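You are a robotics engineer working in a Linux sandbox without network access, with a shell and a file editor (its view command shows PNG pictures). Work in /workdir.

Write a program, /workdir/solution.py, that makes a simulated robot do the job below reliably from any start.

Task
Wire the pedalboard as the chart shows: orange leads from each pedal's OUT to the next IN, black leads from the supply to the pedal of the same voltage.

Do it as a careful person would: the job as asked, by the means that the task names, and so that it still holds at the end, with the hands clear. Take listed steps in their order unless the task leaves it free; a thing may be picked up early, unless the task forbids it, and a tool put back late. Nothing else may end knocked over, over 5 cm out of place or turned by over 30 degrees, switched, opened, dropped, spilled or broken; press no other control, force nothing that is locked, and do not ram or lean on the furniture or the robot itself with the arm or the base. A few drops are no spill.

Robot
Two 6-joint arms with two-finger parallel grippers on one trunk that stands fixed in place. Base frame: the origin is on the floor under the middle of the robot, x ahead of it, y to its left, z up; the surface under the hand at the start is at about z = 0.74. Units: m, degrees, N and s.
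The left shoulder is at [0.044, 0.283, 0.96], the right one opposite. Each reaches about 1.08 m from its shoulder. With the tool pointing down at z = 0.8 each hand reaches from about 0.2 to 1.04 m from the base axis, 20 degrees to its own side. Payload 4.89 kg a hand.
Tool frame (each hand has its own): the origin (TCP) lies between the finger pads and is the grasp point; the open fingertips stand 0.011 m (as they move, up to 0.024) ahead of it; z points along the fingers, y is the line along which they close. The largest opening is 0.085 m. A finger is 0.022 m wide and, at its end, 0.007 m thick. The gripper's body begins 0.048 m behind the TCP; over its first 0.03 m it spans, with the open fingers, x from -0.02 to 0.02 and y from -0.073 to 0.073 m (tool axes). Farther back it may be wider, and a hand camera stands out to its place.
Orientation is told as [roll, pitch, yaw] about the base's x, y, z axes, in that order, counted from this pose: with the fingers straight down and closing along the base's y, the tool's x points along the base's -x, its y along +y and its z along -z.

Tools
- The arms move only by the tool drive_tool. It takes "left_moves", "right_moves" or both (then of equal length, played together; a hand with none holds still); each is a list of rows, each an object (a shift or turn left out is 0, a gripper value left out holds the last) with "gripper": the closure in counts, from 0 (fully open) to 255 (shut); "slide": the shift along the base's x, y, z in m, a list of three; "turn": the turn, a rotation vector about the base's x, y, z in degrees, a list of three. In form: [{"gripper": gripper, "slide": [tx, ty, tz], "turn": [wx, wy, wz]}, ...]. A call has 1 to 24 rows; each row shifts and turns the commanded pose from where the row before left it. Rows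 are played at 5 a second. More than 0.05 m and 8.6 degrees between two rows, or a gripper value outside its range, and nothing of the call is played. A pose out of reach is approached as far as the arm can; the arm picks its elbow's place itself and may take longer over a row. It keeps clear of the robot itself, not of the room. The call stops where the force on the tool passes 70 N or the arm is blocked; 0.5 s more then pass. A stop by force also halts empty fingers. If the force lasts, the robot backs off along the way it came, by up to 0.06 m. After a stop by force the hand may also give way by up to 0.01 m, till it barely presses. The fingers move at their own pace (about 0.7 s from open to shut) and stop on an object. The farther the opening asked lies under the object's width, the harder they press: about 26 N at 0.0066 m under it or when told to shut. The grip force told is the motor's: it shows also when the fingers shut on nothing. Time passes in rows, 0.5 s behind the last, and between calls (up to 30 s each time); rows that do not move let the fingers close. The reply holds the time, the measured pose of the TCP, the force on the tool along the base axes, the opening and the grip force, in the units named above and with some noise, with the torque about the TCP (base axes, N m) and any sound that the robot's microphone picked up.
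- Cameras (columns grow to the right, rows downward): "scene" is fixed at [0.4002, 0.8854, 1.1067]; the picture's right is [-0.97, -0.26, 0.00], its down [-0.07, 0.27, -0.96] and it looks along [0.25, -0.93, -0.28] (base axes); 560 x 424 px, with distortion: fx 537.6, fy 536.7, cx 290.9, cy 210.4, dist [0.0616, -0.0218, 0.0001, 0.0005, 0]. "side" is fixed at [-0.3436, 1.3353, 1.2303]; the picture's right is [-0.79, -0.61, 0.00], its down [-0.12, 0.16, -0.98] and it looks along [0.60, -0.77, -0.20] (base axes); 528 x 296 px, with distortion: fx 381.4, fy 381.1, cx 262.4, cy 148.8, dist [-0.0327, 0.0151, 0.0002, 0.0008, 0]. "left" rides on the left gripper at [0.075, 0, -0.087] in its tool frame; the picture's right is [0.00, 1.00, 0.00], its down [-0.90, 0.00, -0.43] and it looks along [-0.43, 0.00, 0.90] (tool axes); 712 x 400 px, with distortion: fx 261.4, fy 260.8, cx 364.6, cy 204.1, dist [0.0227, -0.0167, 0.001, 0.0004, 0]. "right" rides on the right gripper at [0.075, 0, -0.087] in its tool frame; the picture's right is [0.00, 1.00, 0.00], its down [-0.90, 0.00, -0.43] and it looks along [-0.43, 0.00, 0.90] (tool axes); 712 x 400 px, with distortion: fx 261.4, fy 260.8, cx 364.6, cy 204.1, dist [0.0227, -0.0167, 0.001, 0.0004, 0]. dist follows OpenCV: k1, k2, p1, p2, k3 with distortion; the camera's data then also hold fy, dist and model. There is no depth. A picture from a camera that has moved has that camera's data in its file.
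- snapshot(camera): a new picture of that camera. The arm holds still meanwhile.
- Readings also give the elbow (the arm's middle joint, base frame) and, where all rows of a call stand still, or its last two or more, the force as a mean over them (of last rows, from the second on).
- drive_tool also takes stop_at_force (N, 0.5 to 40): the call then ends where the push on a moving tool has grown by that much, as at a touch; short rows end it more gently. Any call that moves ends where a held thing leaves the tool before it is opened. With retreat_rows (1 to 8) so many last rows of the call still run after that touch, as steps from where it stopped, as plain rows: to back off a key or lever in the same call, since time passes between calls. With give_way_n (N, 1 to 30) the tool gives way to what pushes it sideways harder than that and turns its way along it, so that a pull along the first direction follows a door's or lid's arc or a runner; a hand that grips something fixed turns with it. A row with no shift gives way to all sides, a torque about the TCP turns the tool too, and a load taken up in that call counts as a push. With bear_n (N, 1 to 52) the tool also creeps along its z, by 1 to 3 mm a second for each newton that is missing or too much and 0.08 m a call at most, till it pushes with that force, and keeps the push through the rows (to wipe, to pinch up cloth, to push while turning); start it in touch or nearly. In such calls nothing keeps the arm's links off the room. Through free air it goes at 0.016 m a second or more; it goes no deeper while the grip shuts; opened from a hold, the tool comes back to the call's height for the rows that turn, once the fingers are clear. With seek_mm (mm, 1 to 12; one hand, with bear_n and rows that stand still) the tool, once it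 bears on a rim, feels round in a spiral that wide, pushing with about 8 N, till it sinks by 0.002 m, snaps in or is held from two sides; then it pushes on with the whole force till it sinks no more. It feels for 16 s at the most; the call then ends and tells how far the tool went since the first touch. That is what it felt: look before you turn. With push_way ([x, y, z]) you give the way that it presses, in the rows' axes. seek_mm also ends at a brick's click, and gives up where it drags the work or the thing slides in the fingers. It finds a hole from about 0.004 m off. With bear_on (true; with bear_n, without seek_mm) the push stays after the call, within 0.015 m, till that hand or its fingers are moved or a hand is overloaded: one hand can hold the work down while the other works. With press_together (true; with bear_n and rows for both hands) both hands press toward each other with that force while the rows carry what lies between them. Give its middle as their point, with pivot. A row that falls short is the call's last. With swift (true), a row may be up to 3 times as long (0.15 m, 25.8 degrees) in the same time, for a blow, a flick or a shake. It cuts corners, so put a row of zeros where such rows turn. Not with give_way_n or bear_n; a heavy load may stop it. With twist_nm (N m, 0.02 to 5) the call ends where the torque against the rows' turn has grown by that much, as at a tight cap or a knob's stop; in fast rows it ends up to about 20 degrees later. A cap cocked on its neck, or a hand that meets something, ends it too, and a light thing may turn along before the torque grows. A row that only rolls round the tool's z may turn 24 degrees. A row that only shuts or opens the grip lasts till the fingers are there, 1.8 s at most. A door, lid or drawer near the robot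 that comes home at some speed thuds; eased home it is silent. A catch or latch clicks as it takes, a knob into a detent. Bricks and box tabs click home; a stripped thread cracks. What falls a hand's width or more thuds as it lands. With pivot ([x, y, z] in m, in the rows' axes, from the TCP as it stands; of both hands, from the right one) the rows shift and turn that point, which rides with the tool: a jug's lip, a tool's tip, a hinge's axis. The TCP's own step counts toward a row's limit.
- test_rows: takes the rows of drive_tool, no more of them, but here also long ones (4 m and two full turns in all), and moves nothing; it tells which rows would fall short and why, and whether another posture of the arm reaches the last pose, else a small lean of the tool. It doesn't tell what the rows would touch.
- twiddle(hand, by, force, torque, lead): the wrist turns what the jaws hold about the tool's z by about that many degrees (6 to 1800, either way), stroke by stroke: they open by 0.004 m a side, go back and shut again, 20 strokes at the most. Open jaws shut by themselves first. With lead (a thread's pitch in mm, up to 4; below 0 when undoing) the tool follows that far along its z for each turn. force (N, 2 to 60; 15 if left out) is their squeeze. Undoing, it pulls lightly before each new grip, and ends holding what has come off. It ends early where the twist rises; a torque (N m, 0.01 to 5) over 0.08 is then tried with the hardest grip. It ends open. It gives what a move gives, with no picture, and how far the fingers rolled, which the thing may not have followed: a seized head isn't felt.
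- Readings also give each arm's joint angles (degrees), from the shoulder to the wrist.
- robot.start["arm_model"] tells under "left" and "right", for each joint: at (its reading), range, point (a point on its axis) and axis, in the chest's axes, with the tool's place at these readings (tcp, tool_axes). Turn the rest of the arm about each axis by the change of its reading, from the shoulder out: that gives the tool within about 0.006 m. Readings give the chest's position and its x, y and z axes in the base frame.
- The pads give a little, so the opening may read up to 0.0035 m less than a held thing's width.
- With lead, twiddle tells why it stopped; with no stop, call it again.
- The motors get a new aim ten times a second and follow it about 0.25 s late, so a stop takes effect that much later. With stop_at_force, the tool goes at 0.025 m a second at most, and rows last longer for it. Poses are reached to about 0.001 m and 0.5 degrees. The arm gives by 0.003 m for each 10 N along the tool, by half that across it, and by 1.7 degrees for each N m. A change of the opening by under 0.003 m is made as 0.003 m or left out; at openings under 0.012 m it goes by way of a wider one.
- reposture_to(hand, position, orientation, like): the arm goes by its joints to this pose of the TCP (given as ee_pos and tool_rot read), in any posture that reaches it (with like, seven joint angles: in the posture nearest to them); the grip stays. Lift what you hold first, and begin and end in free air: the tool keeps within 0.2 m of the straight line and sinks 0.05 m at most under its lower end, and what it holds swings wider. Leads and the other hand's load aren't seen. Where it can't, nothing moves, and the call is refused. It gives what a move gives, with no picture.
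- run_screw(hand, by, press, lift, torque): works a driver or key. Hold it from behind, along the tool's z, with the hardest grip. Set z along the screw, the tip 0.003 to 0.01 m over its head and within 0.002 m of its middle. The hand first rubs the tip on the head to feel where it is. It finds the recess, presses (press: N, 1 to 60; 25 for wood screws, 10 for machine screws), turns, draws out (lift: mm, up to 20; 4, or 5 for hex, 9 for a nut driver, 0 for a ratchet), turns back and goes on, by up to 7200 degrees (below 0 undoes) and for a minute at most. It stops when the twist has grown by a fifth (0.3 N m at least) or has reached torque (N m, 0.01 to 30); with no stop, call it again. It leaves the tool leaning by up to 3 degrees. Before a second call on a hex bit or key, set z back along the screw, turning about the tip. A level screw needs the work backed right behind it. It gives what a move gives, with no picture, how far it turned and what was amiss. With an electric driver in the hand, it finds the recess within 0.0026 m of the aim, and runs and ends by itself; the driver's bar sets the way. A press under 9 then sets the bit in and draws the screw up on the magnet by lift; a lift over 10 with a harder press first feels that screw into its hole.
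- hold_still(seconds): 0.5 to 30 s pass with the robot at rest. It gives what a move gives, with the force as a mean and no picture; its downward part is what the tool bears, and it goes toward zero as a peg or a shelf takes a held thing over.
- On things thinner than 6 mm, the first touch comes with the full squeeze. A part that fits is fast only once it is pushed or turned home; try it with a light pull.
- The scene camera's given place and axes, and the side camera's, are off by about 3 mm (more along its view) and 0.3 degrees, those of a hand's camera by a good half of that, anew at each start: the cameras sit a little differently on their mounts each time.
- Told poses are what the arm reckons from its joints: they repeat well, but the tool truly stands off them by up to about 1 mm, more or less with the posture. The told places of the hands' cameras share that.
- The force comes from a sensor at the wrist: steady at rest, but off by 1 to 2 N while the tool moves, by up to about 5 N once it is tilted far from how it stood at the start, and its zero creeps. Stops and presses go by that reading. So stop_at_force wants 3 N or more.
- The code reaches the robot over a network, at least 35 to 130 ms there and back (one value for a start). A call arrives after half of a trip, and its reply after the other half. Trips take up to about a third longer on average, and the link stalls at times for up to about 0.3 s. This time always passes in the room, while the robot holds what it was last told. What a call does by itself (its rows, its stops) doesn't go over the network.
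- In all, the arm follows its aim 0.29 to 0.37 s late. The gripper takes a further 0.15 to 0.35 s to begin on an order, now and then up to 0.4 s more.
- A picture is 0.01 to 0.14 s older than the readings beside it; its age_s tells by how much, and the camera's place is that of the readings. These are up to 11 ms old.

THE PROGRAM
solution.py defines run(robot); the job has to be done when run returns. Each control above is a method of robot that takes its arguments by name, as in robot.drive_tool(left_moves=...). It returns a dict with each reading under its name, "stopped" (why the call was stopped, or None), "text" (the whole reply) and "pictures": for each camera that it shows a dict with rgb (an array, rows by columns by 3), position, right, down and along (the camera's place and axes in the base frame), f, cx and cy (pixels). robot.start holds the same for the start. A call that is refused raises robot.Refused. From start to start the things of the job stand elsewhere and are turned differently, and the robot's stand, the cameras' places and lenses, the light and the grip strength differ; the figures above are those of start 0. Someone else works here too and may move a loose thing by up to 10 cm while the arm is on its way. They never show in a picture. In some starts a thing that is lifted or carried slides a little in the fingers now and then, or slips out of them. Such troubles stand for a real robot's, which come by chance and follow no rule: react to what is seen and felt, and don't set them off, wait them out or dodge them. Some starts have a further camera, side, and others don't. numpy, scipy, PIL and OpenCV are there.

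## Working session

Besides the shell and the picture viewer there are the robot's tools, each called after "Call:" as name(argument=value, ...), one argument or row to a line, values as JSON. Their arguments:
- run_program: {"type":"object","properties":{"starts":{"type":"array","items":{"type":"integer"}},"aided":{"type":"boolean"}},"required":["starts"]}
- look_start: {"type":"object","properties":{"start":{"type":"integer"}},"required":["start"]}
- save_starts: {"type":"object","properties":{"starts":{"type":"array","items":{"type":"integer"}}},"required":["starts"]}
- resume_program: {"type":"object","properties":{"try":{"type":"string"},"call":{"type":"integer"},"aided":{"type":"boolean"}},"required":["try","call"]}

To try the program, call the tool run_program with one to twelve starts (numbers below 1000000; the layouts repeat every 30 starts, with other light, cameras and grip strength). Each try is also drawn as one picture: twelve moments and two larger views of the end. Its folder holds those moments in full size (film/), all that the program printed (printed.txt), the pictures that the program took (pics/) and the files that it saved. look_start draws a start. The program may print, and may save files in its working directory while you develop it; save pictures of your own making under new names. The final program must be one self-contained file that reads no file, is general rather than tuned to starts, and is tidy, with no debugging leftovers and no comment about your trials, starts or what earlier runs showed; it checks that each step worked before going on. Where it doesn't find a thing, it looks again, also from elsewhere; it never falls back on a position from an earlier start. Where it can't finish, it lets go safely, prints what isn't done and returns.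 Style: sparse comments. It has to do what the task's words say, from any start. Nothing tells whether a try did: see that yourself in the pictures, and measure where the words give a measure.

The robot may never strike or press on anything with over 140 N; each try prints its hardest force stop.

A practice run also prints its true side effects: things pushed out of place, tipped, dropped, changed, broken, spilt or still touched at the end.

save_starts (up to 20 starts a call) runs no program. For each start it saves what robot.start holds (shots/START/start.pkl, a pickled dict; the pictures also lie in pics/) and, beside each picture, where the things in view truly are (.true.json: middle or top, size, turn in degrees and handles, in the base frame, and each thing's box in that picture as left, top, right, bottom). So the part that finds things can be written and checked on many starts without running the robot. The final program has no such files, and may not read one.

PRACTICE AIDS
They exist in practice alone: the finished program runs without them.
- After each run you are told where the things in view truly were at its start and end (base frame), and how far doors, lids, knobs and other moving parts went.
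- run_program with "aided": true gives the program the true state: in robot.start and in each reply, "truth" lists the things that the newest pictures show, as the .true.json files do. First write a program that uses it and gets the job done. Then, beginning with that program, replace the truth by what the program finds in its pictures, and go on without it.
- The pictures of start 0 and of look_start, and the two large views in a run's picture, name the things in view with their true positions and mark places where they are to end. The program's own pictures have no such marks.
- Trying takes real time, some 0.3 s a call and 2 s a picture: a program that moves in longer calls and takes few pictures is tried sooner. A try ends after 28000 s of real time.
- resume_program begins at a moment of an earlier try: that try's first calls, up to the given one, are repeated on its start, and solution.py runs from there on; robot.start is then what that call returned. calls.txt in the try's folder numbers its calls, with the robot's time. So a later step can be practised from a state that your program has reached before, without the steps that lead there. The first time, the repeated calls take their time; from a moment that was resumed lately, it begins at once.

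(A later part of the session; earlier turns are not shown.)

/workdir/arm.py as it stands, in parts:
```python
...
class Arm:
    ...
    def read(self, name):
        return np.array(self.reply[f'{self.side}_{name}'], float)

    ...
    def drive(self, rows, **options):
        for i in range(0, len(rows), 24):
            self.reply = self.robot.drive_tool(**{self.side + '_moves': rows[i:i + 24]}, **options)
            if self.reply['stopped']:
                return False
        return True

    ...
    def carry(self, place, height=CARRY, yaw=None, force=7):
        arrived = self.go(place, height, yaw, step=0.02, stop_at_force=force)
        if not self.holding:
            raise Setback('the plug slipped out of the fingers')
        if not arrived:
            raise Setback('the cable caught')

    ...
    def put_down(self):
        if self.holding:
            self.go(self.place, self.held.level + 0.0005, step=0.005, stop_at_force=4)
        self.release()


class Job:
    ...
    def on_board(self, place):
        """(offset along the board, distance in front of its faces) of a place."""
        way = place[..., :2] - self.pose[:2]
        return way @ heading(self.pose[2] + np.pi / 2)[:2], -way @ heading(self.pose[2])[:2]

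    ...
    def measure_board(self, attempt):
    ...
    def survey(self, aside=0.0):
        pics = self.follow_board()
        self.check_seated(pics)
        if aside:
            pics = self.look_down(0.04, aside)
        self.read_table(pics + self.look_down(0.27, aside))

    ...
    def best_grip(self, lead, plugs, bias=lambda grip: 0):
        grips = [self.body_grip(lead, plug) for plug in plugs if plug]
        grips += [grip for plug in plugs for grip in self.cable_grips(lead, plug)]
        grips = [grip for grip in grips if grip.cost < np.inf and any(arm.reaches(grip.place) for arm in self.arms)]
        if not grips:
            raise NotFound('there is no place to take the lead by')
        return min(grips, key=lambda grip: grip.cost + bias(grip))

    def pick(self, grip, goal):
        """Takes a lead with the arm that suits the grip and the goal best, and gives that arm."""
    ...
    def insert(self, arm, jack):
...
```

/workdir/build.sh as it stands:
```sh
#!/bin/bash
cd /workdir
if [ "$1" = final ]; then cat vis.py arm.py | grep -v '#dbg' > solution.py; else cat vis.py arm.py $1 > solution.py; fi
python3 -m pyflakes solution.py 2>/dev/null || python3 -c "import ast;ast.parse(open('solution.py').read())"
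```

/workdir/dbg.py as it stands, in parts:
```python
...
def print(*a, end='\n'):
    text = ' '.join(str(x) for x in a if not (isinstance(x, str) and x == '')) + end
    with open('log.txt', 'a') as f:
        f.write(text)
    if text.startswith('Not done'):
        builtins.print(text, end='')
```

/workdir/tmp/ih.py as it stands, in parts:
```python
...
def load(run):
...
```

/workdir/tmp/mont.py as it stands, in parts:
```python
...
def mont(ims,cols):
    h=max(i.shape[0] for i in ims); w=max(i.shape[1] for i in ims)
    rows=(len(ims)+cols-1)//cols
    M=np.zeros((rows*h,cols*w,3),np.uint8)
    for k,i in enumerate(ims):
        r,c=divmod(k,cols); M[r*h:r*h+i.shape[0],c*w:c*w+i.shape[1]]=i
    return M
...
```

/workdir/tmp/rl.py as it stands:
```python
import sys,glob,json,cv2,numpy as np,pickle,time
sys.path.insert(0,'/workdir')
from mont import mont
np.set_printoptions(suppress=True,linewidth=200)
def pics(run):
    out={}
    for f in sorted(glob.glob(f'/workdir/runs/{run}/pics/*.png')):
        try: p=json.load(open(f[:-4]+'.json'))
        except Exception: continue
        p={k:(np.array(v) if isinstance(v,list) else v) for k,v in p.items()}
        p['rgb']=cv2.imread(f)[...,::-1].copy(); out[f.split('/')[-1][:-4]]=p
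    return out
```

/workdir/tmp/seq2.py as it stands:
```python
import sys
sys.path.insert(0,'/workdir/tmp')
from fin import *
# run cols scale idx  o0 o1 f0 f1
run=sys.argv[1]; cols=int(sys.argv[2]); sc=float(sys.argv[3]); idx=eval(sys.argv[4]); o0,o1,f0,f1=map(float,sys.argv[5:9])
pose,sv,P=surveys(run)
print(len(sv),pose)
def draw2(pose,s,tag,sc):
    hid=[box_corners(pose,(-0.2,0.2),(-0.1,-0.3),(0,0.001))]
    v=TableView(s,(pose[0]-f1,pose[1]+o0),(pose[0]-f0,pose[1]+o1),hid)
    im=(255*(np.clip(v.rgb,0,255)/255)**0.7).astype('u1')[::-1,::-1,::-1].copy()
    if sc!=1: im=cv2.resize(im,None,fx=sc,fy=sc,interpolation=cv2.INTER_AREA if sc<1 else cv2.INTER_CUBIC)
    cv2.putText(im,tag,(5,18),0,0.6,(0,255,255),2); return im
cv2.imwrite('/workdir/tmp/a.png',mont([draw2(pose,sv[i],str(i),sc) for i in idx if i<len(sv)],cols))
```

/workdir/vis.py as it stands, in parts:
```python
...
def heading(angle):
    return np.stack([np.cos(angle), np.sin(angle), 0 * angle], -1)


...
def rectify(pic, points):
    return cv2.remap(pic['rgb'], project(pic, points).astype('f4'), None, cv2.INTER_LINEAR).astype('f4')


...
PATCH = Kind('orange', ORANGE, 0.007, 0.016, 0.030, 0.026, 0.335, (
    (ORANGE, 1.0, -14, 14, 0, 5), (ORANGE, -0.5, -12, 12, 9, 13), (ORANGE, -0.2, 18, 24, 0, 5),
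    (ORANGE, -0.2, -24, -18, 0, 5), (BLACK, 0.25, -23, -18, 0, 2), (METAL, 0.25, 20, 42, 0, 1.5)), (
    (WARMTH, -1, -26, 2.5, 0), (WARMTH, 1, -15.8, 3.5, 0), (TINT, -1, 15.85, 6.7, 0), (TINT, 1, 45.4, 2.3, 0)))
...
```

View /workdir/tmp/a.png

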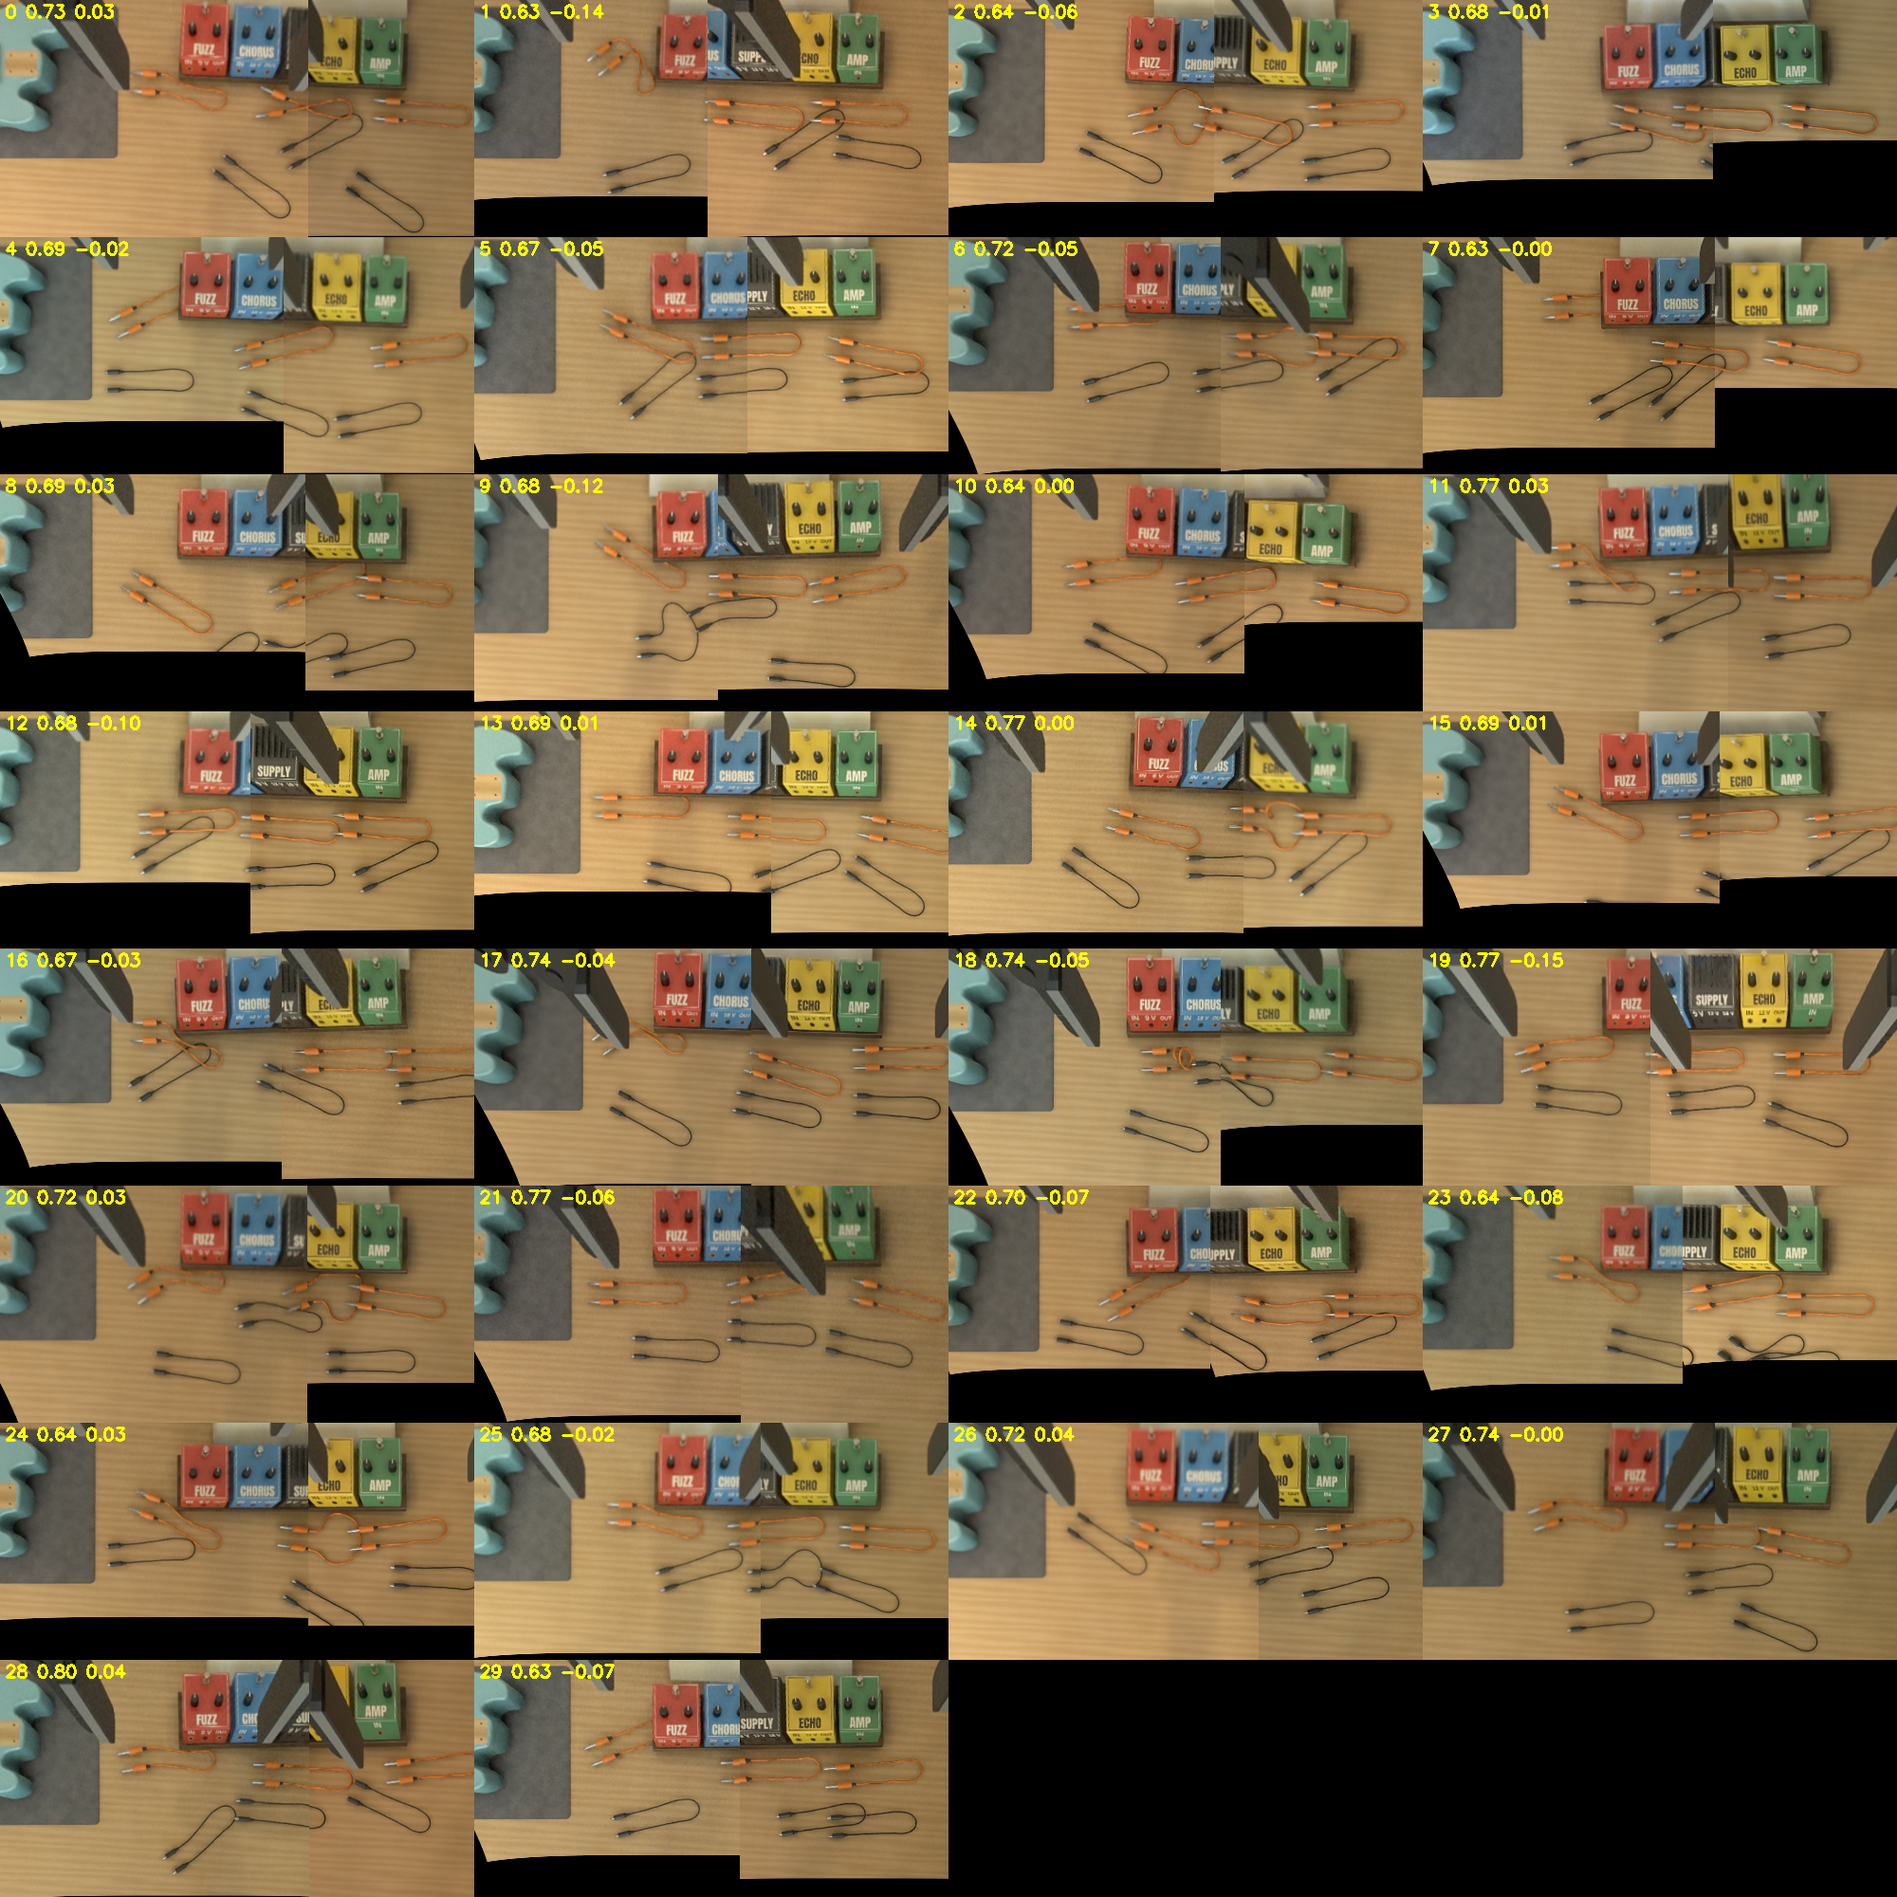

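```bash
cd /workdir && cat > exp4.py <<'E'


def run(robot):
    job = Job(robot)
    job.measure_board(0)
    job.survey()
    start = job.pose.copy()
    def under(lead):
        o, f = job.on_board(lead.cable)
        return int(((abs(o - 0.006) < 0.256) & (f < 0.009)).sum())
    print([under(l) for l in job.leads[PATCH]], end=' ')
    lead = max(job.leads[PATCH], key=under)
    grip = job.best_grip(lead, lead.ends, lambda grip: -5 * job.on_board(grip.place)[1])
    arm = job.pick(grip, grip.place)
    arm.carry(arm.place, 0.05)
    way = heading(job.pose[2] + np.radians(90 + 25))
    rest = arm.read('ft_force')
    log = []
    for i in range(20):
        arm.drive([{'slide': (way * 0.005).tolist()}] * 2)
        f = np.linalg.norm(arm.read('ft_force') - rest)
        log.append(f'{f:.0f}')
        if f > 26 or job.on_board(arm.place)[0] > 0.53 or not arm.holding:
            break
    print(' F', *log, f'w{arm.width*1e3:.1f}', end=' ')
    arm.carry(arm.place - way * 0.02)
    arm.put_down()
    job.survey()
    print(((job.pose - start) * [1e3, 1e3, 57]).round(1), [under(l) for l in job.leads[PATCH]])
E
./build.sh exp4.py
```

```text
(no output)
```

Call:
run_program(
  starts=[6,9,4,7,29,22],
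)

```text
start 6: the program ran to its end; ended at 71 s after 63 calls; force stops 0; side effects: none; picture: runs/016_start6/film.png
truly, at the start (base frame, m): patch lead middle [0.745, 0.209, 0.743]; patch plug middle [0.714, 0.324, 0.747], turned 171.0 degrees; patch plug middle [0.756, 0.327, 0.747], turned 173.0 degrees; patch lead middle [0.671, -0.16, 0.743]; patch plug middle [0.653, -0.047, 0.747], turned 14.0 degrees; patch plug middle [0.695, -0.047, 0.747], turned 83.0 degrees; patch lead middle [0.671, -0.35, 0.745]; patch plug middle [0.655, -0.232, 0.747], turned -122.0 degrees; patch plug middle [0.697, -0.234, 0.747], turned 38.0 degrees; power lead middle [0.595, 0.198, 0.743]; power plug middle [0.545, 0.295, 0.746], turned 43.0 degrees; power plug middle [0.585, 0.306, 0.746], turned 22.0 degrees; power lead middle [0.608, -0.064, 0.743]; power plug middle [0.567, 0.037, 0.746], turned 38.0 degrees; power plug middle [0.608, 0.045, 0.746], turned 28.0 degrees; power lead middle [0.643, -0.341, 0.742]
truly, at the end (base frame, m): patch lead middle [0.705, 0.326, 0.744]; patch plug middle [0.641, 0.492, 0.749], turned 22.0 degrees; patch plug middle [0.772, 0.36, 0.747], turned 106.0 degrees; patch lead middle [0.667, -0.156, 0.743]; patch plug middle [0.653, -0.047, 0.747], turned 3.0 degrees; patch plug middle [0.692, -0.038, 0.747], turned 7.0 degrees; patch lead middle [0.671, -0.35, 0.745]; patch plug middle [0.655, -0.232, 0.747], turned -118.0 degrees; patch plug middle [0.697, -0.234, 0.747], turned 32.0 degrees; power lead middle [0.595, 0.198, 0.743]; power plug middle [0.545, 0.295, 0.746], turned 43.0 degrees; power plug middle [0.585, 0.306, 0.746], turned 22.0 degrees; power lead middle [0.608, -0.064, 0.743];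 power plug middle [0.567, 0.037, 0.746], turned 38.0 degrees; power plug middle [0.608, 0.045, 0.746], turned 28.0 degrees; power lead middle [0.643, -0.341, 0.742]
[ 0.7319 -0.0479 -0.0239] [ 0.7312 -0.0468 -0.023 ] (19, 17) [[-0.0005, -0.0004, -0.0024], [-0.0005, 0.0006, -0.0007]]
[0, 0, 5]  l@36,2,97 c0.0     F 5 6 7 8 8 9 9 11 14 15 17 18 19 13 17 18 16 15 18 18 w13.7 board [-21.5  53.3   4.4] 0.97
[-21.4  52.5   1. ] [0, 0, 1]

start 9: the program ran to its end; ended at 70 s after 59 calls; force stops 0; side effects: none; picture: runs/016_start9/film.png
truly, at the start (base frame, m): patch lead middle [0.666, 0.144, 0.743]; patch plug middle [0.707, 0.255, 0.747], turned -27.0 degrees; patch plug middle [0.743, 0.234, 0.747], turned -28.0 degrees; patch lead middle [0.624, -0.13, 0.743]; patch plug middle [0.604, -0.013, 0.747], turned 11.0 degrees; patch plug middle [0.646, -0.013, 0.747], turned 141.0 degrees; patch lead middle [0.638, -0.365, 0.743]; patch plug middle [0.593, -0.255, 0.747], turned 21.0 degrees; patch plug middle [0.634, -0.246, 0.747], turned 155.0 degrees; power lead middle [0.515, 0.093, 0.742]; power plug middle [0.462, 0.166, 0.746], turned 25.0 degrees; power plug middle [0.504, 0.171, 0.746], turned 12.0 degrees; power lead middle [0.571, -0.058, 0.742]; power plug middle [0.526, 0.034, 0.746], turned 169.0 degrees; power plug middle [0.563, 0.053, 0.746], turned 40.0 degrees; power lead middle [0.417, -0.244, 0.743]
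truly, at the end (base frame, m): patch lead middle [0.653, 0.235, 0.744]; patch plug middle [0.63, 0.414, 0.749], turned -5.0 degrees; patch plug middle [0.743, 0.234, 0.747], turned 148.0 degrees; patch lead middle [0.624, -0.13, 0.743]; patch plug middle [0.604, -0.013, 0.747], turned 11.0 degrees; patch plug middle [0.646, -0.013, 0.747], turned 141.0 degrees; patch lead middle [0.638, -0.365, 0.743]; patch plug middle [0.593, -0.255, 0.747], turned 21.0 degrees; patch plug middle [0.634, -0.246, 0.747], turned 155.0 degrees; power lead middle [0.515, 0.093, 0.742]; power plug middle [0.462, 0.166, 0.746], turned 25.0 degrees; power plug middle [0.504, 0.171, 0.746], turned 12.0 degrees; power lead middle [0.571, -0.058, 0.742]; power plug middle [0.526, 0.034, 0.746], turned 169.0 degrees; power plug middle [0.563, 0.053, 0.746], turned 40.0 degrees; power lead middle [0.417, -0.244, 0.743]
[ 0.6882 -0.1195  0.0256] [ 0.6877 -0.1175  0.0275] (19, 16) [[0.0001, -0.0001, 0.0009], [-0.0002, -0.0001, -0.0016]]
[7, 0, 0]  l@36,-2,60 c0.0     F 1 1 1 1 1 1 1 1 1 1 1 1 1 1 4 5 6 7 10 w14.0 [ 0.1 -0.1 -0. ] [0, 0, 0]

start 4: the program crashed; ended at 38 s after 34 calls; force stops 0; side effects: patch lead1 a is still touched; picture: runs/016_start4/film.png
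truly, at the start (base frame, m): patch lead middle [0.746, 0.256, 0.743]; patch plug middle [0.675, 0.351, 0.747], turned 34.0 degrees; patch plug middle [0.713, 0.37, 0.747], turned -155.0 degrees; patch lead middle [0.648, -0.039, 0.743]; patch plug middle [0.597, 0.068, 0.747], turned 23.0 degrees; patch plug middle [0.638, 0.08, 0.747], turned 159.0 degrees; patch lead middle [0.635, -0.354, 0.743]; patch plug middle [0.597, -0.241, 0.747], turned 16.0 degrees; patch plug middle [0.639, -0.235, 0.747], turned 155.0 degrees; power lead middle [0.56, 0.284, 0.743]; power plug middle [0.537, 0.39, 0.746], turned 27.0 degrees; power plug middle [0.579, 0.391, 0.746], turned 7.0 degrees; power lead middle [0.47, -0.029, 0.743]; power plug middle [0.488, 0.078, 0.746], turned 6.0 degrees; power plug middle [0.527, 0.064, 0.746], turned -15.0 degrees; power lead middle [0.474, -0.245, 0.743]
truly, at the end (base frame, m): patch lead middle [0.747, 0.256, 0.747]; patch plug middle [0.675, 0.348, 0.77], turned 19.0 degrees; patch plug middle [0.713, 0.37, 0.747], turned -156.0 degrees; patch lead middle [0.648, -0.039, 0.743]; patch plug middle [0.597, 0.068, 0.747], turned 23.0 degrees; patch plug middle [0.638, 0.08, 0.747], turned 159.0 degrees; patch lead middle [0.635, -0.354, 0.743]; patch plug middle [0.597, -0.241, 0.747], turned 16.0 degrees; patch plug middle [0.639, -0.235, 0.747], turned 155.0 degrees; power lead middle [0.56, 0.284, 0.743]; power plug middle [0.537, 0.39, 0.746], turned 27.0 degrees; power plug middle [0.579, 0.391, 0.746], turned 7.0 degrees; power lead middle [0.47, -0.029, 0.743]; power plug middle [0.488, 0.078, 0.746], turned 6.0 degrees; power plug middle [0.527, 0.064, 0.746], turned -15.0 degrees; power lead middle [0.474, -0.245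, 0.743]
[ 0.6925 -0.0267 -0.037 ] [ 0.6925 -0.0274 -0.0373] (19, 17) [[-0.0, 0.0005, 0.0018], [0.0009, 0.0012, -0.0019]]
[4, 0, 6]  l@37,3,118 c0.0    Traceback (most recent call last):
  File "<frozen runpy>", line 203, in _run_module_as_main
  File "<frozen runpy>", line 88, in _run_code
  File "solution.py", line 1077, in run
    arm.carry(arm.place, 0.05)
    ~~~~~~~~~^^^^^^^^^^^^^^^^^
  File "solution.py", line 581, in carry
    raise Setback('the cable caught')
<run_path>.Setback: the cable caught

start 7: the program crashed; ended at 39 s after 35 calls; force stops 0; side effects: patch lead1 a is still touched; picture: runs/016_start7/film.png
truly, at the start (base frame, m): patch lead middle [0.679, 0.249, 0.743]; patch plug middle [0.648, 0.364, 0.747], turned 6.0 degrees; patch plug middle [0.69, 0.368, 0.747], turned 170.0 degrees; patch lead middle [0.553, -0.001, 0.744]; patch plug middle [0.545, 0.118, 0.747], turned 179.0 degrees; patch plug middle [0.586, 0.114, 0.747], turned 173.0 degrees; patch lead middle [0.55, -0.265, 0.743]; patch plug middle [0.548, -0.147, 0.747], turned -1.0 degrees; patch plug middle [0.589, -0.153, 0.747], turned 137.0 degrees; power lead middle [0.489, 0.171, 0.743]; power plug middle [0.421, 0.256, 0.746], turned 48.0 degrees; power plug middle [0.458, 0.275, 0.746], turned 84.0 degrees; power lead middle [0.507, 0.042, 0.743]; power plug middle [0.423, 0.111, 0.746], turned 42.0 degrees; power plug middle [0.456, 0.138, 0.746], turned -155.0 degrees; power lead middle [0.445, -0.196, 0.743]
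truly, at the end (base frame, m): patch lead middle [0.679, 0.249, 0.745]; patch plug middle [0.646, 0.361, 0.766], turned 6.0 degrees; patch plug middle [0.69, 0.368, 0.747], turned 170.0 degrees; patch lead middle [0.553, -0.001, 0.744]; patch plug middle [0.545, 0.118, 0.747], turned 179.0 degrees; patch plug middle [0.586, 0.114, 0.747], turned 173.0 degrees; patch lead middle [0.55, -0.265, 0.743]; patch plug middle [0.548, -0.147, 0.747], turned -1.0 degrees; patch plug middle [0.589, -0.153, 0.747], turned 137.0 degrees; power lead middle [0.489, 0.171, 0.743]; power plug middle [0.421, 0.256, 0.746], turned 48.0 degrees; power plug middle [0.458, 0.275, 0.746], turned 84.0 degrees; power lead middle [0.507, 0.042, 0.743]; power plug middle [0.423, 0.111, 0.746], turned 42.0 degrees; power plug middle [0.456, 0.138, 0.746], turned -155.0 degrees; power lead middle [0.445, -0.196, 0.743]
[ 0.6256 -0.0057  0.0131] [ 0.627  -0.0062  0.0097] (19, 16) [[0.0005, -0.0016, 0.002], [-0.0016, 0.0004, -0.0002]]
[14, 0, 0]  l@36,-2,96 c0.0    Traceback (most recent call last):
  File "<frozen runpy>", line 203, in _run_module_as_main
  File "<frozen runpy>", line 88, in _run_code
  File "solution.py", line 1077, in run
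    arm.carry(arm.place, 0.05)
    ~~~~~~~~~^^^^^^^^^^^^^^^^^
  File "solution.py", line 581, in carry
    raise Setback('the cable caught')
<run_path>.Setback: the cable caught

start 29: the program crashed; ended at 37 s after 30 calls; force stops 0; side effects: patch lead1 a is still touched; picture: runs/016_start29/film.png
truly, at the start (base frame, m): patch lead middle [0.665, 0.211, 0.743]; patch plug middle [0.601, 0.311, 0.747], turned 44.0 degrees; patch plug middle [0.64, 0.327, 0.747], turned 174.0 degrees; patch lead middle [0.579, -0.11, 0.743]; patch plug middle [0.554, 0.006, 0.747], turned 10.0 degrees; patch plug middle [0.596, 0.007, 0.747], turned 144.0 degrees; patch lead middle [0.571, -0.349, 0.743]; patch plug middle [0.539, -0.234, 0.747], turned 13.0 degrees; patch plug middle [0.581, -0.23, 0.747], turned 147.0 degrees; power lead middle [0.475, 0.168, 0.743]; power plug middle [0.429, 0.266, 0.746], turned 40.0 degrees; power plug middle [0.469, 0.276, 0.746], turned 20.0 degrees; power lead middle [0.468, -0.215, 0.743]; power plug middle [0.43, -0.113, 0.746], turned 19.0 degrees; power plug middle [0.471, -0.106, 0.746], turned 147.0 degrees; power lead middle [0.452, -0.333, 0.743]
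truly, at the end (base frame, m): patch lead middle [0.666, 0.21, 0.747]; patch plug middle [0.601, 0.307, 0.77], turned -16.0 degrees; patch plug middle [0.64, 0.327, 0.747], turned 39.0 degrees; patch lead middle [0.579, -0.11, 0.743]; patch plug middle [0.554, 0.006, 0.747], turned 10.0 degrees; patch plug middle [0.596, 0.007, 0.747], turned 144.0 degrees; patch lead middle [0.571, -0.349, 0.743]; patch plug middle [0.539, -0.234, 0.747], turned 13.0 degrees; patch plug middle [0.581, -0.23, 0.747], turned 147.0 degrees; power lead middle [0.475, 0.168, 0.743]; power plug middle [0.429, 0.266, 0.746], turned 40.0 degrees; power plug middle [0.469, 0.276, 0.746], turned 20.0 degrees; power lead middle [0.468, -0.215, 0.743]; power plug middle [0.43, -0.113, 0.746], turned 19.0 degrees; power plug middle [0.471, -0.106, 0.746], turned 147.0 degrees; power lead middle [0.452, -0.333, 0.743]
[ 0.6271 -0.0705  0.0139] [ 0.6268 -0.0722  0.0148] (19, 16) [[0.0, -0.0009, -0.0027], [-0.0004, -0.0017, 0.0001]]
[0, 0, 5]  l@37,2,114 c0.0    Traceback (most recent call last):
  File "<frozen runpy>", line 203, in _run_module_as_main
  File "<frozen runpy>", line 88, in _run_code
  File "solution.py", line 1077, in run
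    arm.carry(arm.place, 0.05)
    ~~~~~~~~~^^^^^^^^^^^^^^^^^
  File "solution.py", line 581, in carry
    raise Setback('the cable caught')
<run_path>.Setback: the cable caught

start 22: the program ran to its end; ended at 74 s after 62 calls; force stops 0; side effects: none; picture: runs/016_start22/film.png
truly, at the start (base frame, m): patch lead middle [0.677, 0.111, 0.743]; patch plug middle [0.603, 0.203, 0.747], turned 168.0 degrees; patch plug middle [0.639, 0.223, 0.747], turned 43.0 degrees; patch lead middle [0.606, -0.201, 0.743]; patch plug middle [0.595, -0.081, 0.747], turned -8.0 degrees; patch plug middle [0.636, -0.091, 0.747], turned 35.0 degrees; patch lead middle [0.623, -0.412, 0.744]; patch plug middle [0.602, -0.295, 0.747], turned 178.0 degrees; patch plug middle [0.646, -0.295, 0.747], turned 178.0 degrees; power lead middle [0.541, 0.228, 0.743]; power plug middle [0.54, 0.337, 0.746], turned 14.0 degrees; power plug middle [0.581, 0.329, 0.746], turned -5.0 degrees; power lead middle [0.522, -0.055, 0.743]; power plug middle [0.558, 0.048, 0.746], turned -4.0 degrees; power plug middle [0.594, 0.027, 0.746], turned -24.0 degrees; power lead middle [0.566, -0.355, 0.743]
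truly, at the end (base frame, m): patch lead middle [0.618, 0.211, 0.746]; patch plug middle [0.516, 0.365, 0.748], turned 5.0 degrees; patch plug middle [0.64, 0.224, 0.747], turned -152.0 degrees; patch lead middle [0.606, -0.201, 0.743]; patch plug middle [0.595, -0.081, 0.747], turned -8.0 degrees; patch plug middle [0.636, -0.091, 0.747], turned 35.0 degrees; patch lead middle [0.623, -0.412, 0.744]; patch plug middle [0.602, -0.295, 0.747], turned 178.0 degrees; patch plug middle [0.646, -0.295, 0.747], turned 178.0 degrees; power lead middle [0.541, 0.228, 0.743]; power plug middle [0.541, 0.336, 0.746], turned 167.0 degrees; power plug middle [0.581, 0.329, 0.746], turned -5.0 degrees; power lead middle [0.522, -0.055, 0.743]; power plug middle [0.558, 0.048, 0.746], turned -4.0 degrees; power plug middle [0.594, 0.027, 0.746], turned -24.0 degrees; power lead middle [0.566, -0.355, 0.743]
[ 0.6954 -0.0786  0.0192] [ 0.6967 -0.0803  0.0236] (19, 16) [[-0.0008, -0.0014, 0.0018], [0.0009, 0.002, -0.0007]]
[0, 0, 4]  l@28,8,121 c0.0     F 2 3 5 6 7 7 7 8 8 8 8 8 8 7 7 7 7 7 7 8 w14.1 board [-1.  -0.2  0.2] 0.99
[-1.  -0.2  0. ] [0, 0, 0]
```

```bash
cd /workdir && cat > tmp/idx.py <<'E'
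import sys
# prints survey index for every log line
for run in sys.argv[1:]:
    L=[l.rstrip() for l in open(f'/workdir/runs/{run}/log.txt')][1:]
    i=0
    for l in L:
        if not l.strip(): continue
        print(i,l[:60]); i+=1+l.count('no loose')
E
python3 tmp/idx.py 015_start38 | sed -n 14,22p | tr '\n' '|'; python3 tmp/seq2.py 015_start38 4 1.0 "[15,16,17,18]" -0.25 0.25 -0.03 0.44; cp tmp/a.png tmp/b1.png;  python3 tmp/seq2.py 015_start34 4 1.0 "[24,25,26,27]" -0.2 0.3 -0.03 0.44; cp tmp/a.png tmp/b2.png; python3 tmp/seq2.py 015_start59 4 1.0 "[19,22,23,33]" -0.15 0.35 -0.03 0.44; python3 -c "
import cv2,numpy as np
a=[cv2.imread('/workdir/tmp/'+n+'.png') for n in ('b1','b2','a')]
w=min(x.shape[1] for x in a)
cv2.imwrite('/workdir/tmp/a.png',np.vstack([x[:,:w] for x in a]))"
```

```text
13 spread black l@-4,33,84 c0.0|14 first 0.000 [-1. 26.] l@18,35,106 c0.0 grip 7.5,-7.4,-0.3 ho|15 second -0.106 SETBACK the free plug was not seen|16 second -0.106 l@4,18,-159 c1.4 cable0.14 w2.0UNSEATED 0.0|17 first 0.000 [-8. 30.] l@1,8,0 c0.0 grip 1.7,-0.2,-14.6 hole |18 first -0.106 [-7. 30.] r@-9,23,45 c0.0 grip 9.8,-8.0,-0.3 ho|19 second 0.000 r@-7,30,-98 c0.0 grip 7.2,-8.0,-1.7 hole [] in |20 first 0.106 [ 1. 28.] r@3,13,160 c0.3 grip 11.3,0.0,-13.8 ho|21 first 0.106 [ 0. 28.] l@5,26,97 c0.0 grip 7.7,-8.0,0.0 hole |26 [0.692 0.03  0.   ]
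47 [ 0.69603046 -0.02425503 -0.03490659]
38 [ 0.62400762 -0.07087262  0.01745329]
```

View /workdir/tmp/a.png

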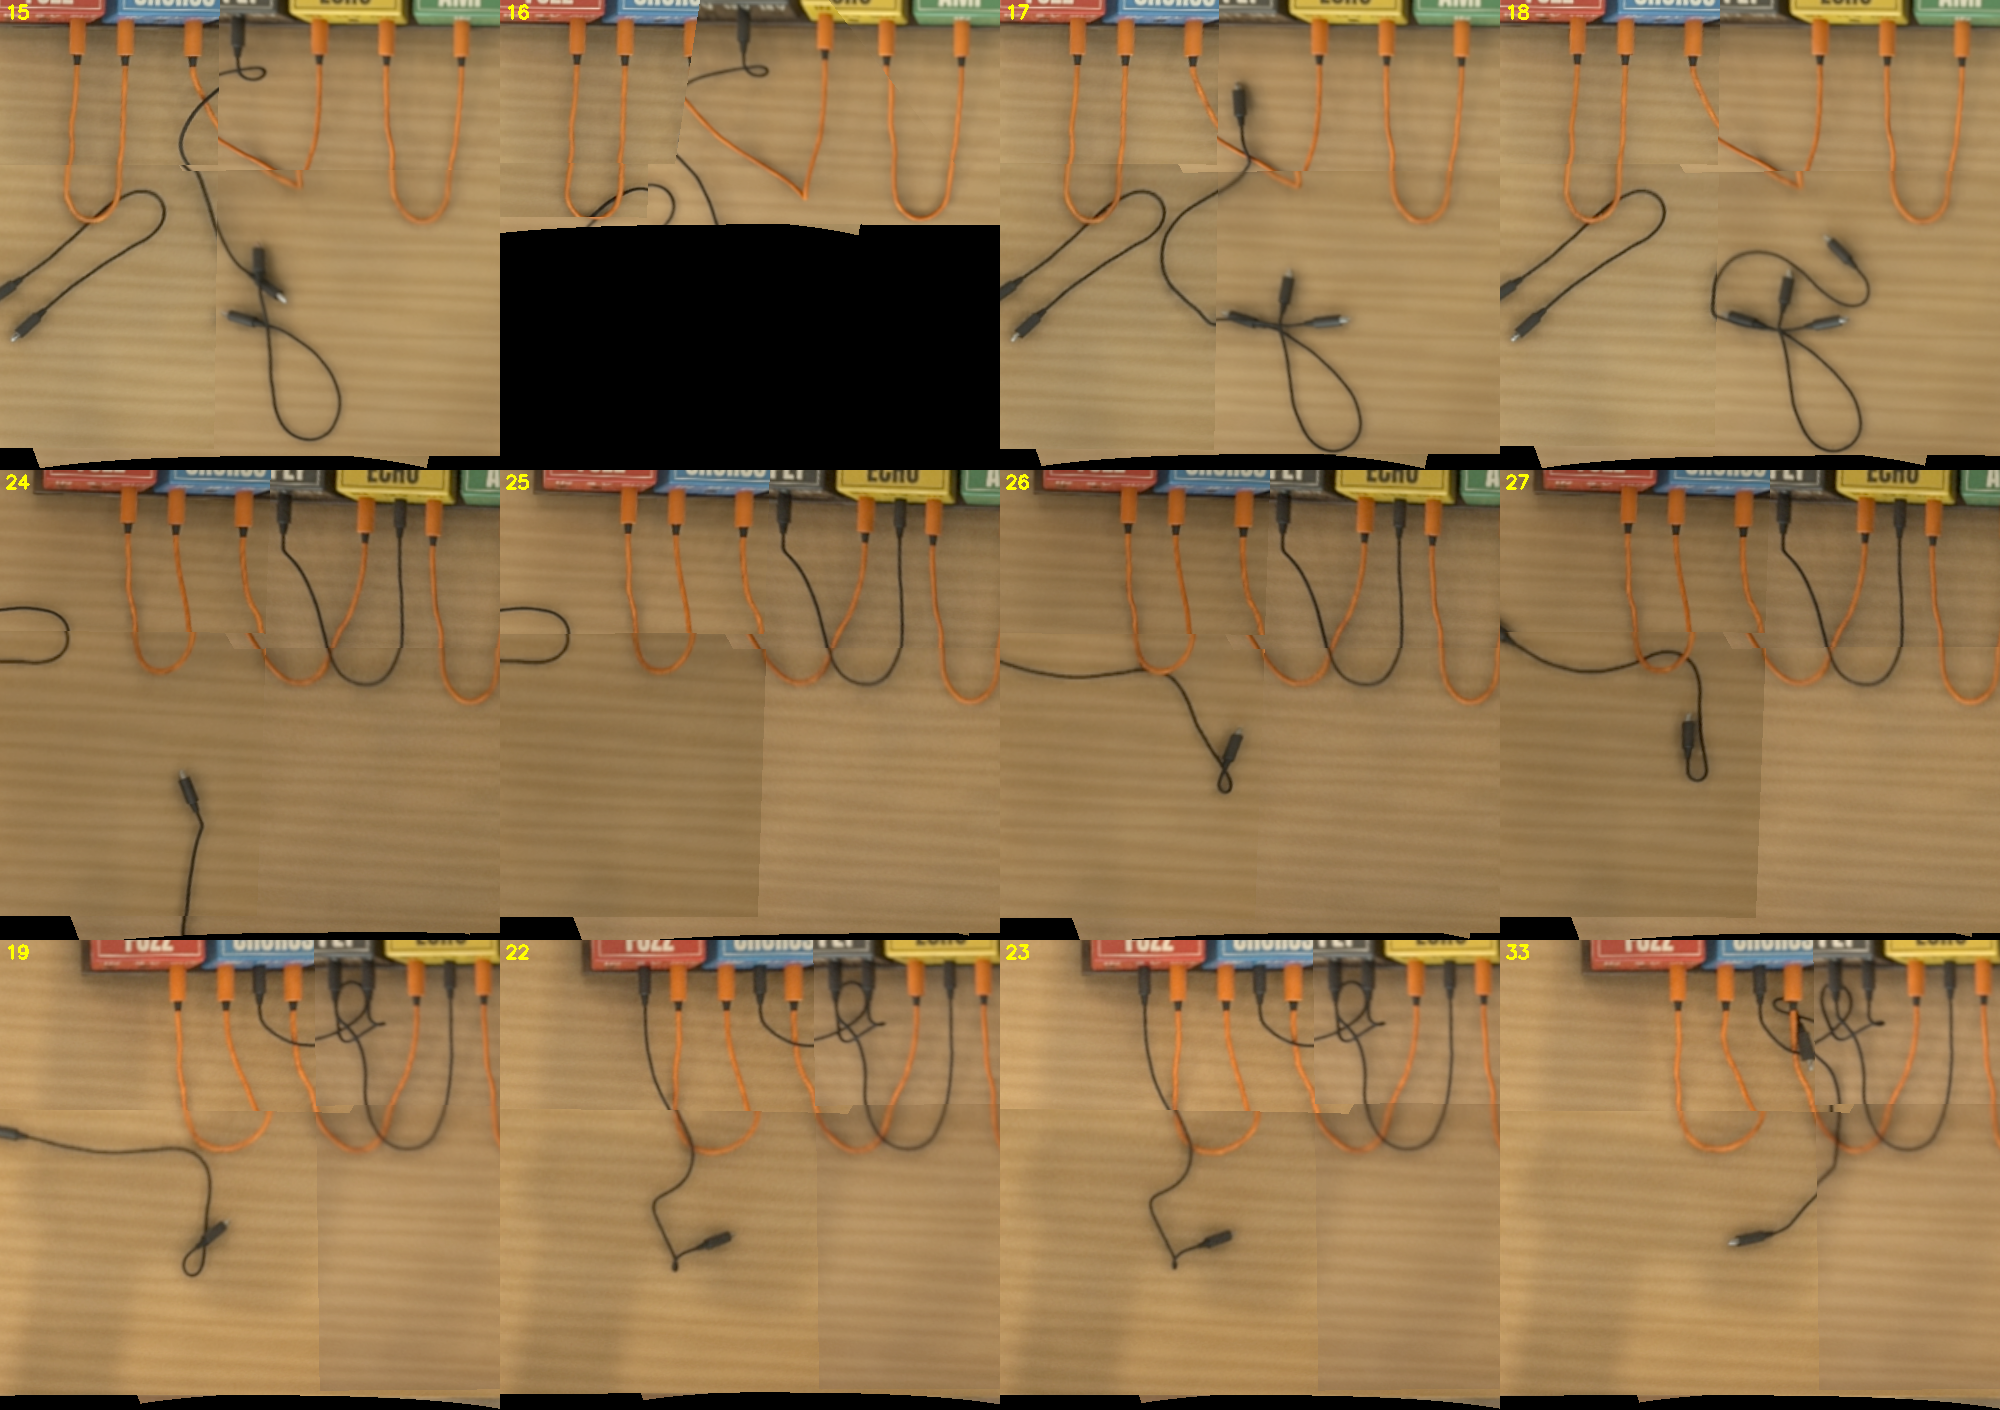

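```bash
cd /workdir && ls runs | sed 's/_start/ /' | awk '{a[$1]=a[$1]" "$2} END{for(k in a) print k":"a[k]}' | sort; grep -n "def " tmp/arm_v1.py | sed -n 20,70p; sed -n '/def free_spot/,/def wire/p;/def clear_away/,/^    def /p' tmp/arm_v1.py | head -90
```

```text
003: 0
004: 0
005: 29 4 7
006: 17 21 24 4 5 9
007: 0
008: 0 1 10 11 2 3 4 5 6 7 8 9
009: 0 12 5
010: 12 3
011: 0 29 3 7
012: 22 29 4 7
013: 22 29 4 7
014: 0 22 29 3 4 6
015: 30 31 32 34 35 36 37 38 39 40 52 59
016: 22 29 4 6 7 9
176:    def survey(self, aside=0.0):
183:    def read_table(self, pics):
199:    def room_for(self, lead, plug, cable=0.0):
203:    def hindrance(self, plug):
216:    def arm_for(self, plug, goal):
218:        def fit(arm):
224:    def pick(self, arm, plug):
253:    def carry(self, arm, place, yaw=None, force=7):
260:    def lift(self, arm, force=7):
267:    def put_down(self, arm):
272:    def release(self, arm, closure):
277:    def lay(self, arm, place, yaw):
282:    def choose_spot(self, arm, room, kind, yaw, cost):
291:    def resting_cost(self, kind, first, second):
293:        def cost(offset, front):
300:    def stage(self, arm, lead, plug, first, second, room=None):
312:    def tow(self, lead, plug, wire):
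348:    def insert(self, arm, jack):
380:    def plug_in(self, lead, plug, first, second, jack):
392:    def clear_away(self, wire):
409:    def advance(self, wire):
445:    def let_go(self):
456:    def wire_up(self):
476:def run(robot):
    def clear_away(self, wire):
        """Moves a black plug out from where this orange lead will hang; tells whether there was one."""
        for lead in self.leads[POWER]:
            for plug in sorted(lead.ends, key=lambda p: (self.hindrance(p), -self.on_board(p.place)[1])):
                offset, front = self.on_board(plug.place)
                if wire[1] - 0.08 < offset < wire[2] + 0.09 and front < 0.23 and self.hindrance(plug) < 2:
                    arm, _ = self.arm_for(plug, self.at(offset, 0.33))
                    yaw = self.pose[2] + np.radians(100) * np.sign(wrap(plug.yaw - self.pose[2]))
                    place = self.choose_spot(arm, self.room_for(lead, plug, 0.15), POWER, yaw, lambda o, f: (
                        0.3 * abs(o - offset) + 0.5 * abs(f - 0.33) + 5 * np.maximum(0.26 - f, 0)))
                    print('clear', np.round((offset, front), 3), '->', np.round(self.on_board(place), 3))
                    self.pick(arm, plug)
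                    self.lift(arm)
                    self.lay(arm, place, yaw)
                    return True
        return False

    def advance(self, wire):
```

```bash
cd /workdir && ls runs/008_start0 runs/009_start0; for d in runs/008_start* runs/009_start* runs/010_start*; do f=$d/printed.txt; echo "$d $(grep -c 'Not done' $f) $(grep -ci 'setback' $f) $(grep -c '^clear' $f)"; done; sed -n 1,60p runs/008_start5/printed.txt | cut -c1-170
```

```text
runs/008_start0:
calls.txt
film
film.png
pics
printed.txt
snap_001_left.pkl
snap_002_right.pkl
snap_003_left.pkl
snap_004_right.pkl
snap_005_left.pkl
snap_006_right.pkl
snap_007_left.pkl
snap_008_right.pkl
snap_009_left.pkl
snap_010_right.pkl
snap_011_left.pkl
snap_012_right.pkl
solution.py

runs/009_start0:
calls.txt
film
film.png
pics
printed.txt
solution.py
runs/008_start0 0 0 0
runs/008_start1 0 0 0
runs/008_start10 0 0 0
runs/008_start11 0 0 0
runs/008_start2 0 0 0
runs/008_start3 0 0 0
runs/008_start4 0 0 0
runs/008_start5 0 0 0
runs/008_start6 0 0 0
runs/008_start7 0 0 0
runs/008_start8 0 0 0
runs/008_start9 0 0 0
runs/009_start0 0 0 0
runs/009_start12 0 2 0
runs/009_start5 0 0 0
runs/010_start12 0 0 0
runs/010_start3 0 0 0
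[0.3895, 0.2395, 0.9798] [0.3897, -0.2602, 0.9799] None
[0.6306, 0.2211, 0.9795] [0.6304, -0.2398, 0.98] None
3.23983 0.6680353320328927 -0.04802417080874454 0.03490658503988659
[0.5984, 0.0917, 0.8509] [0.5975, -0.1883, 0.8502] None
[0.6177, -0.0483, 0.8448] [0.548, -0.3478, 0.9005] None
[0.5477, 0.2518, 0.8997] [0.6181, -0.0479, 0.8446] None
[0.4207, 0.2396, 0.9004] [0.4198, -0.2606, 0.8997] None
```

```bash
cd /workdir && cat > tmp/pw.py <<'E'
import sys,re
sys.path.insert(0,'/workdir/tmp')
from ih import *
ims=[]
for d in sorted(glob.glob('/workdir/runs/015*')):
    run=d.split('/')[-1]
    P=load(run)
    ks=[k for k,p in P.items() if 'tcp' in p and abs(p['tcp'][2]-0.816)<0.004 and not k.startswith('000')]
    L=[l for l in open(d+'/log.txt') if ' grip ' in l]
    assert len(ks)==len(L),(run,len(ks),len(L))
    for k,l in zip(ks,L):
        g=[float(x) for x in re.search(r'grip (\S+)',l).group(1).split(',')]
        jack=float(l.split()[1])
        if min(abs(jack-j) for j in (-0.106,0,0.106,-0.031,0.031,0.212))>0.002: continue
        p=P[k]
        a,b=np.meshgrid(np.arange(0.04,-0.04,-0.0004),np.arange(-0.016,0.016,0.0004),indexing='ij')
        im=rectify(p,p['tcp']+0.0195*p['dn']+a[...,None]*p['fwd']+b[...,None]*p['right'])
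        im=(255*(np.clip(im,0,255)/255)**0.55).astype('u1')[...,::-1].copy()
        ok='BLOCKED' not in l and ' in ' in l
        m=re.search(r' in (\S+):\S+ (\S+):',l)
        cv2.putText(im,run[-2:]+(' '+m.group(2) if m else ' X'),(2,12),0,0.45,(0,255,0) if ok else (0,0,255),1)
        cv2.putText(im,'%.0f'%g[2],(2,195),0,0.45,(0,255,255),1)
        ims.append(im)
cv2.imwrite('/workdir/tmp/a.png',cv2.resize(mont(ims,16),None,fx=1.5,fy=1.5,interpolation=cv2.INTER_CUBIC))
E
python3 tmp/pw.py
```

```text
(no output)
```

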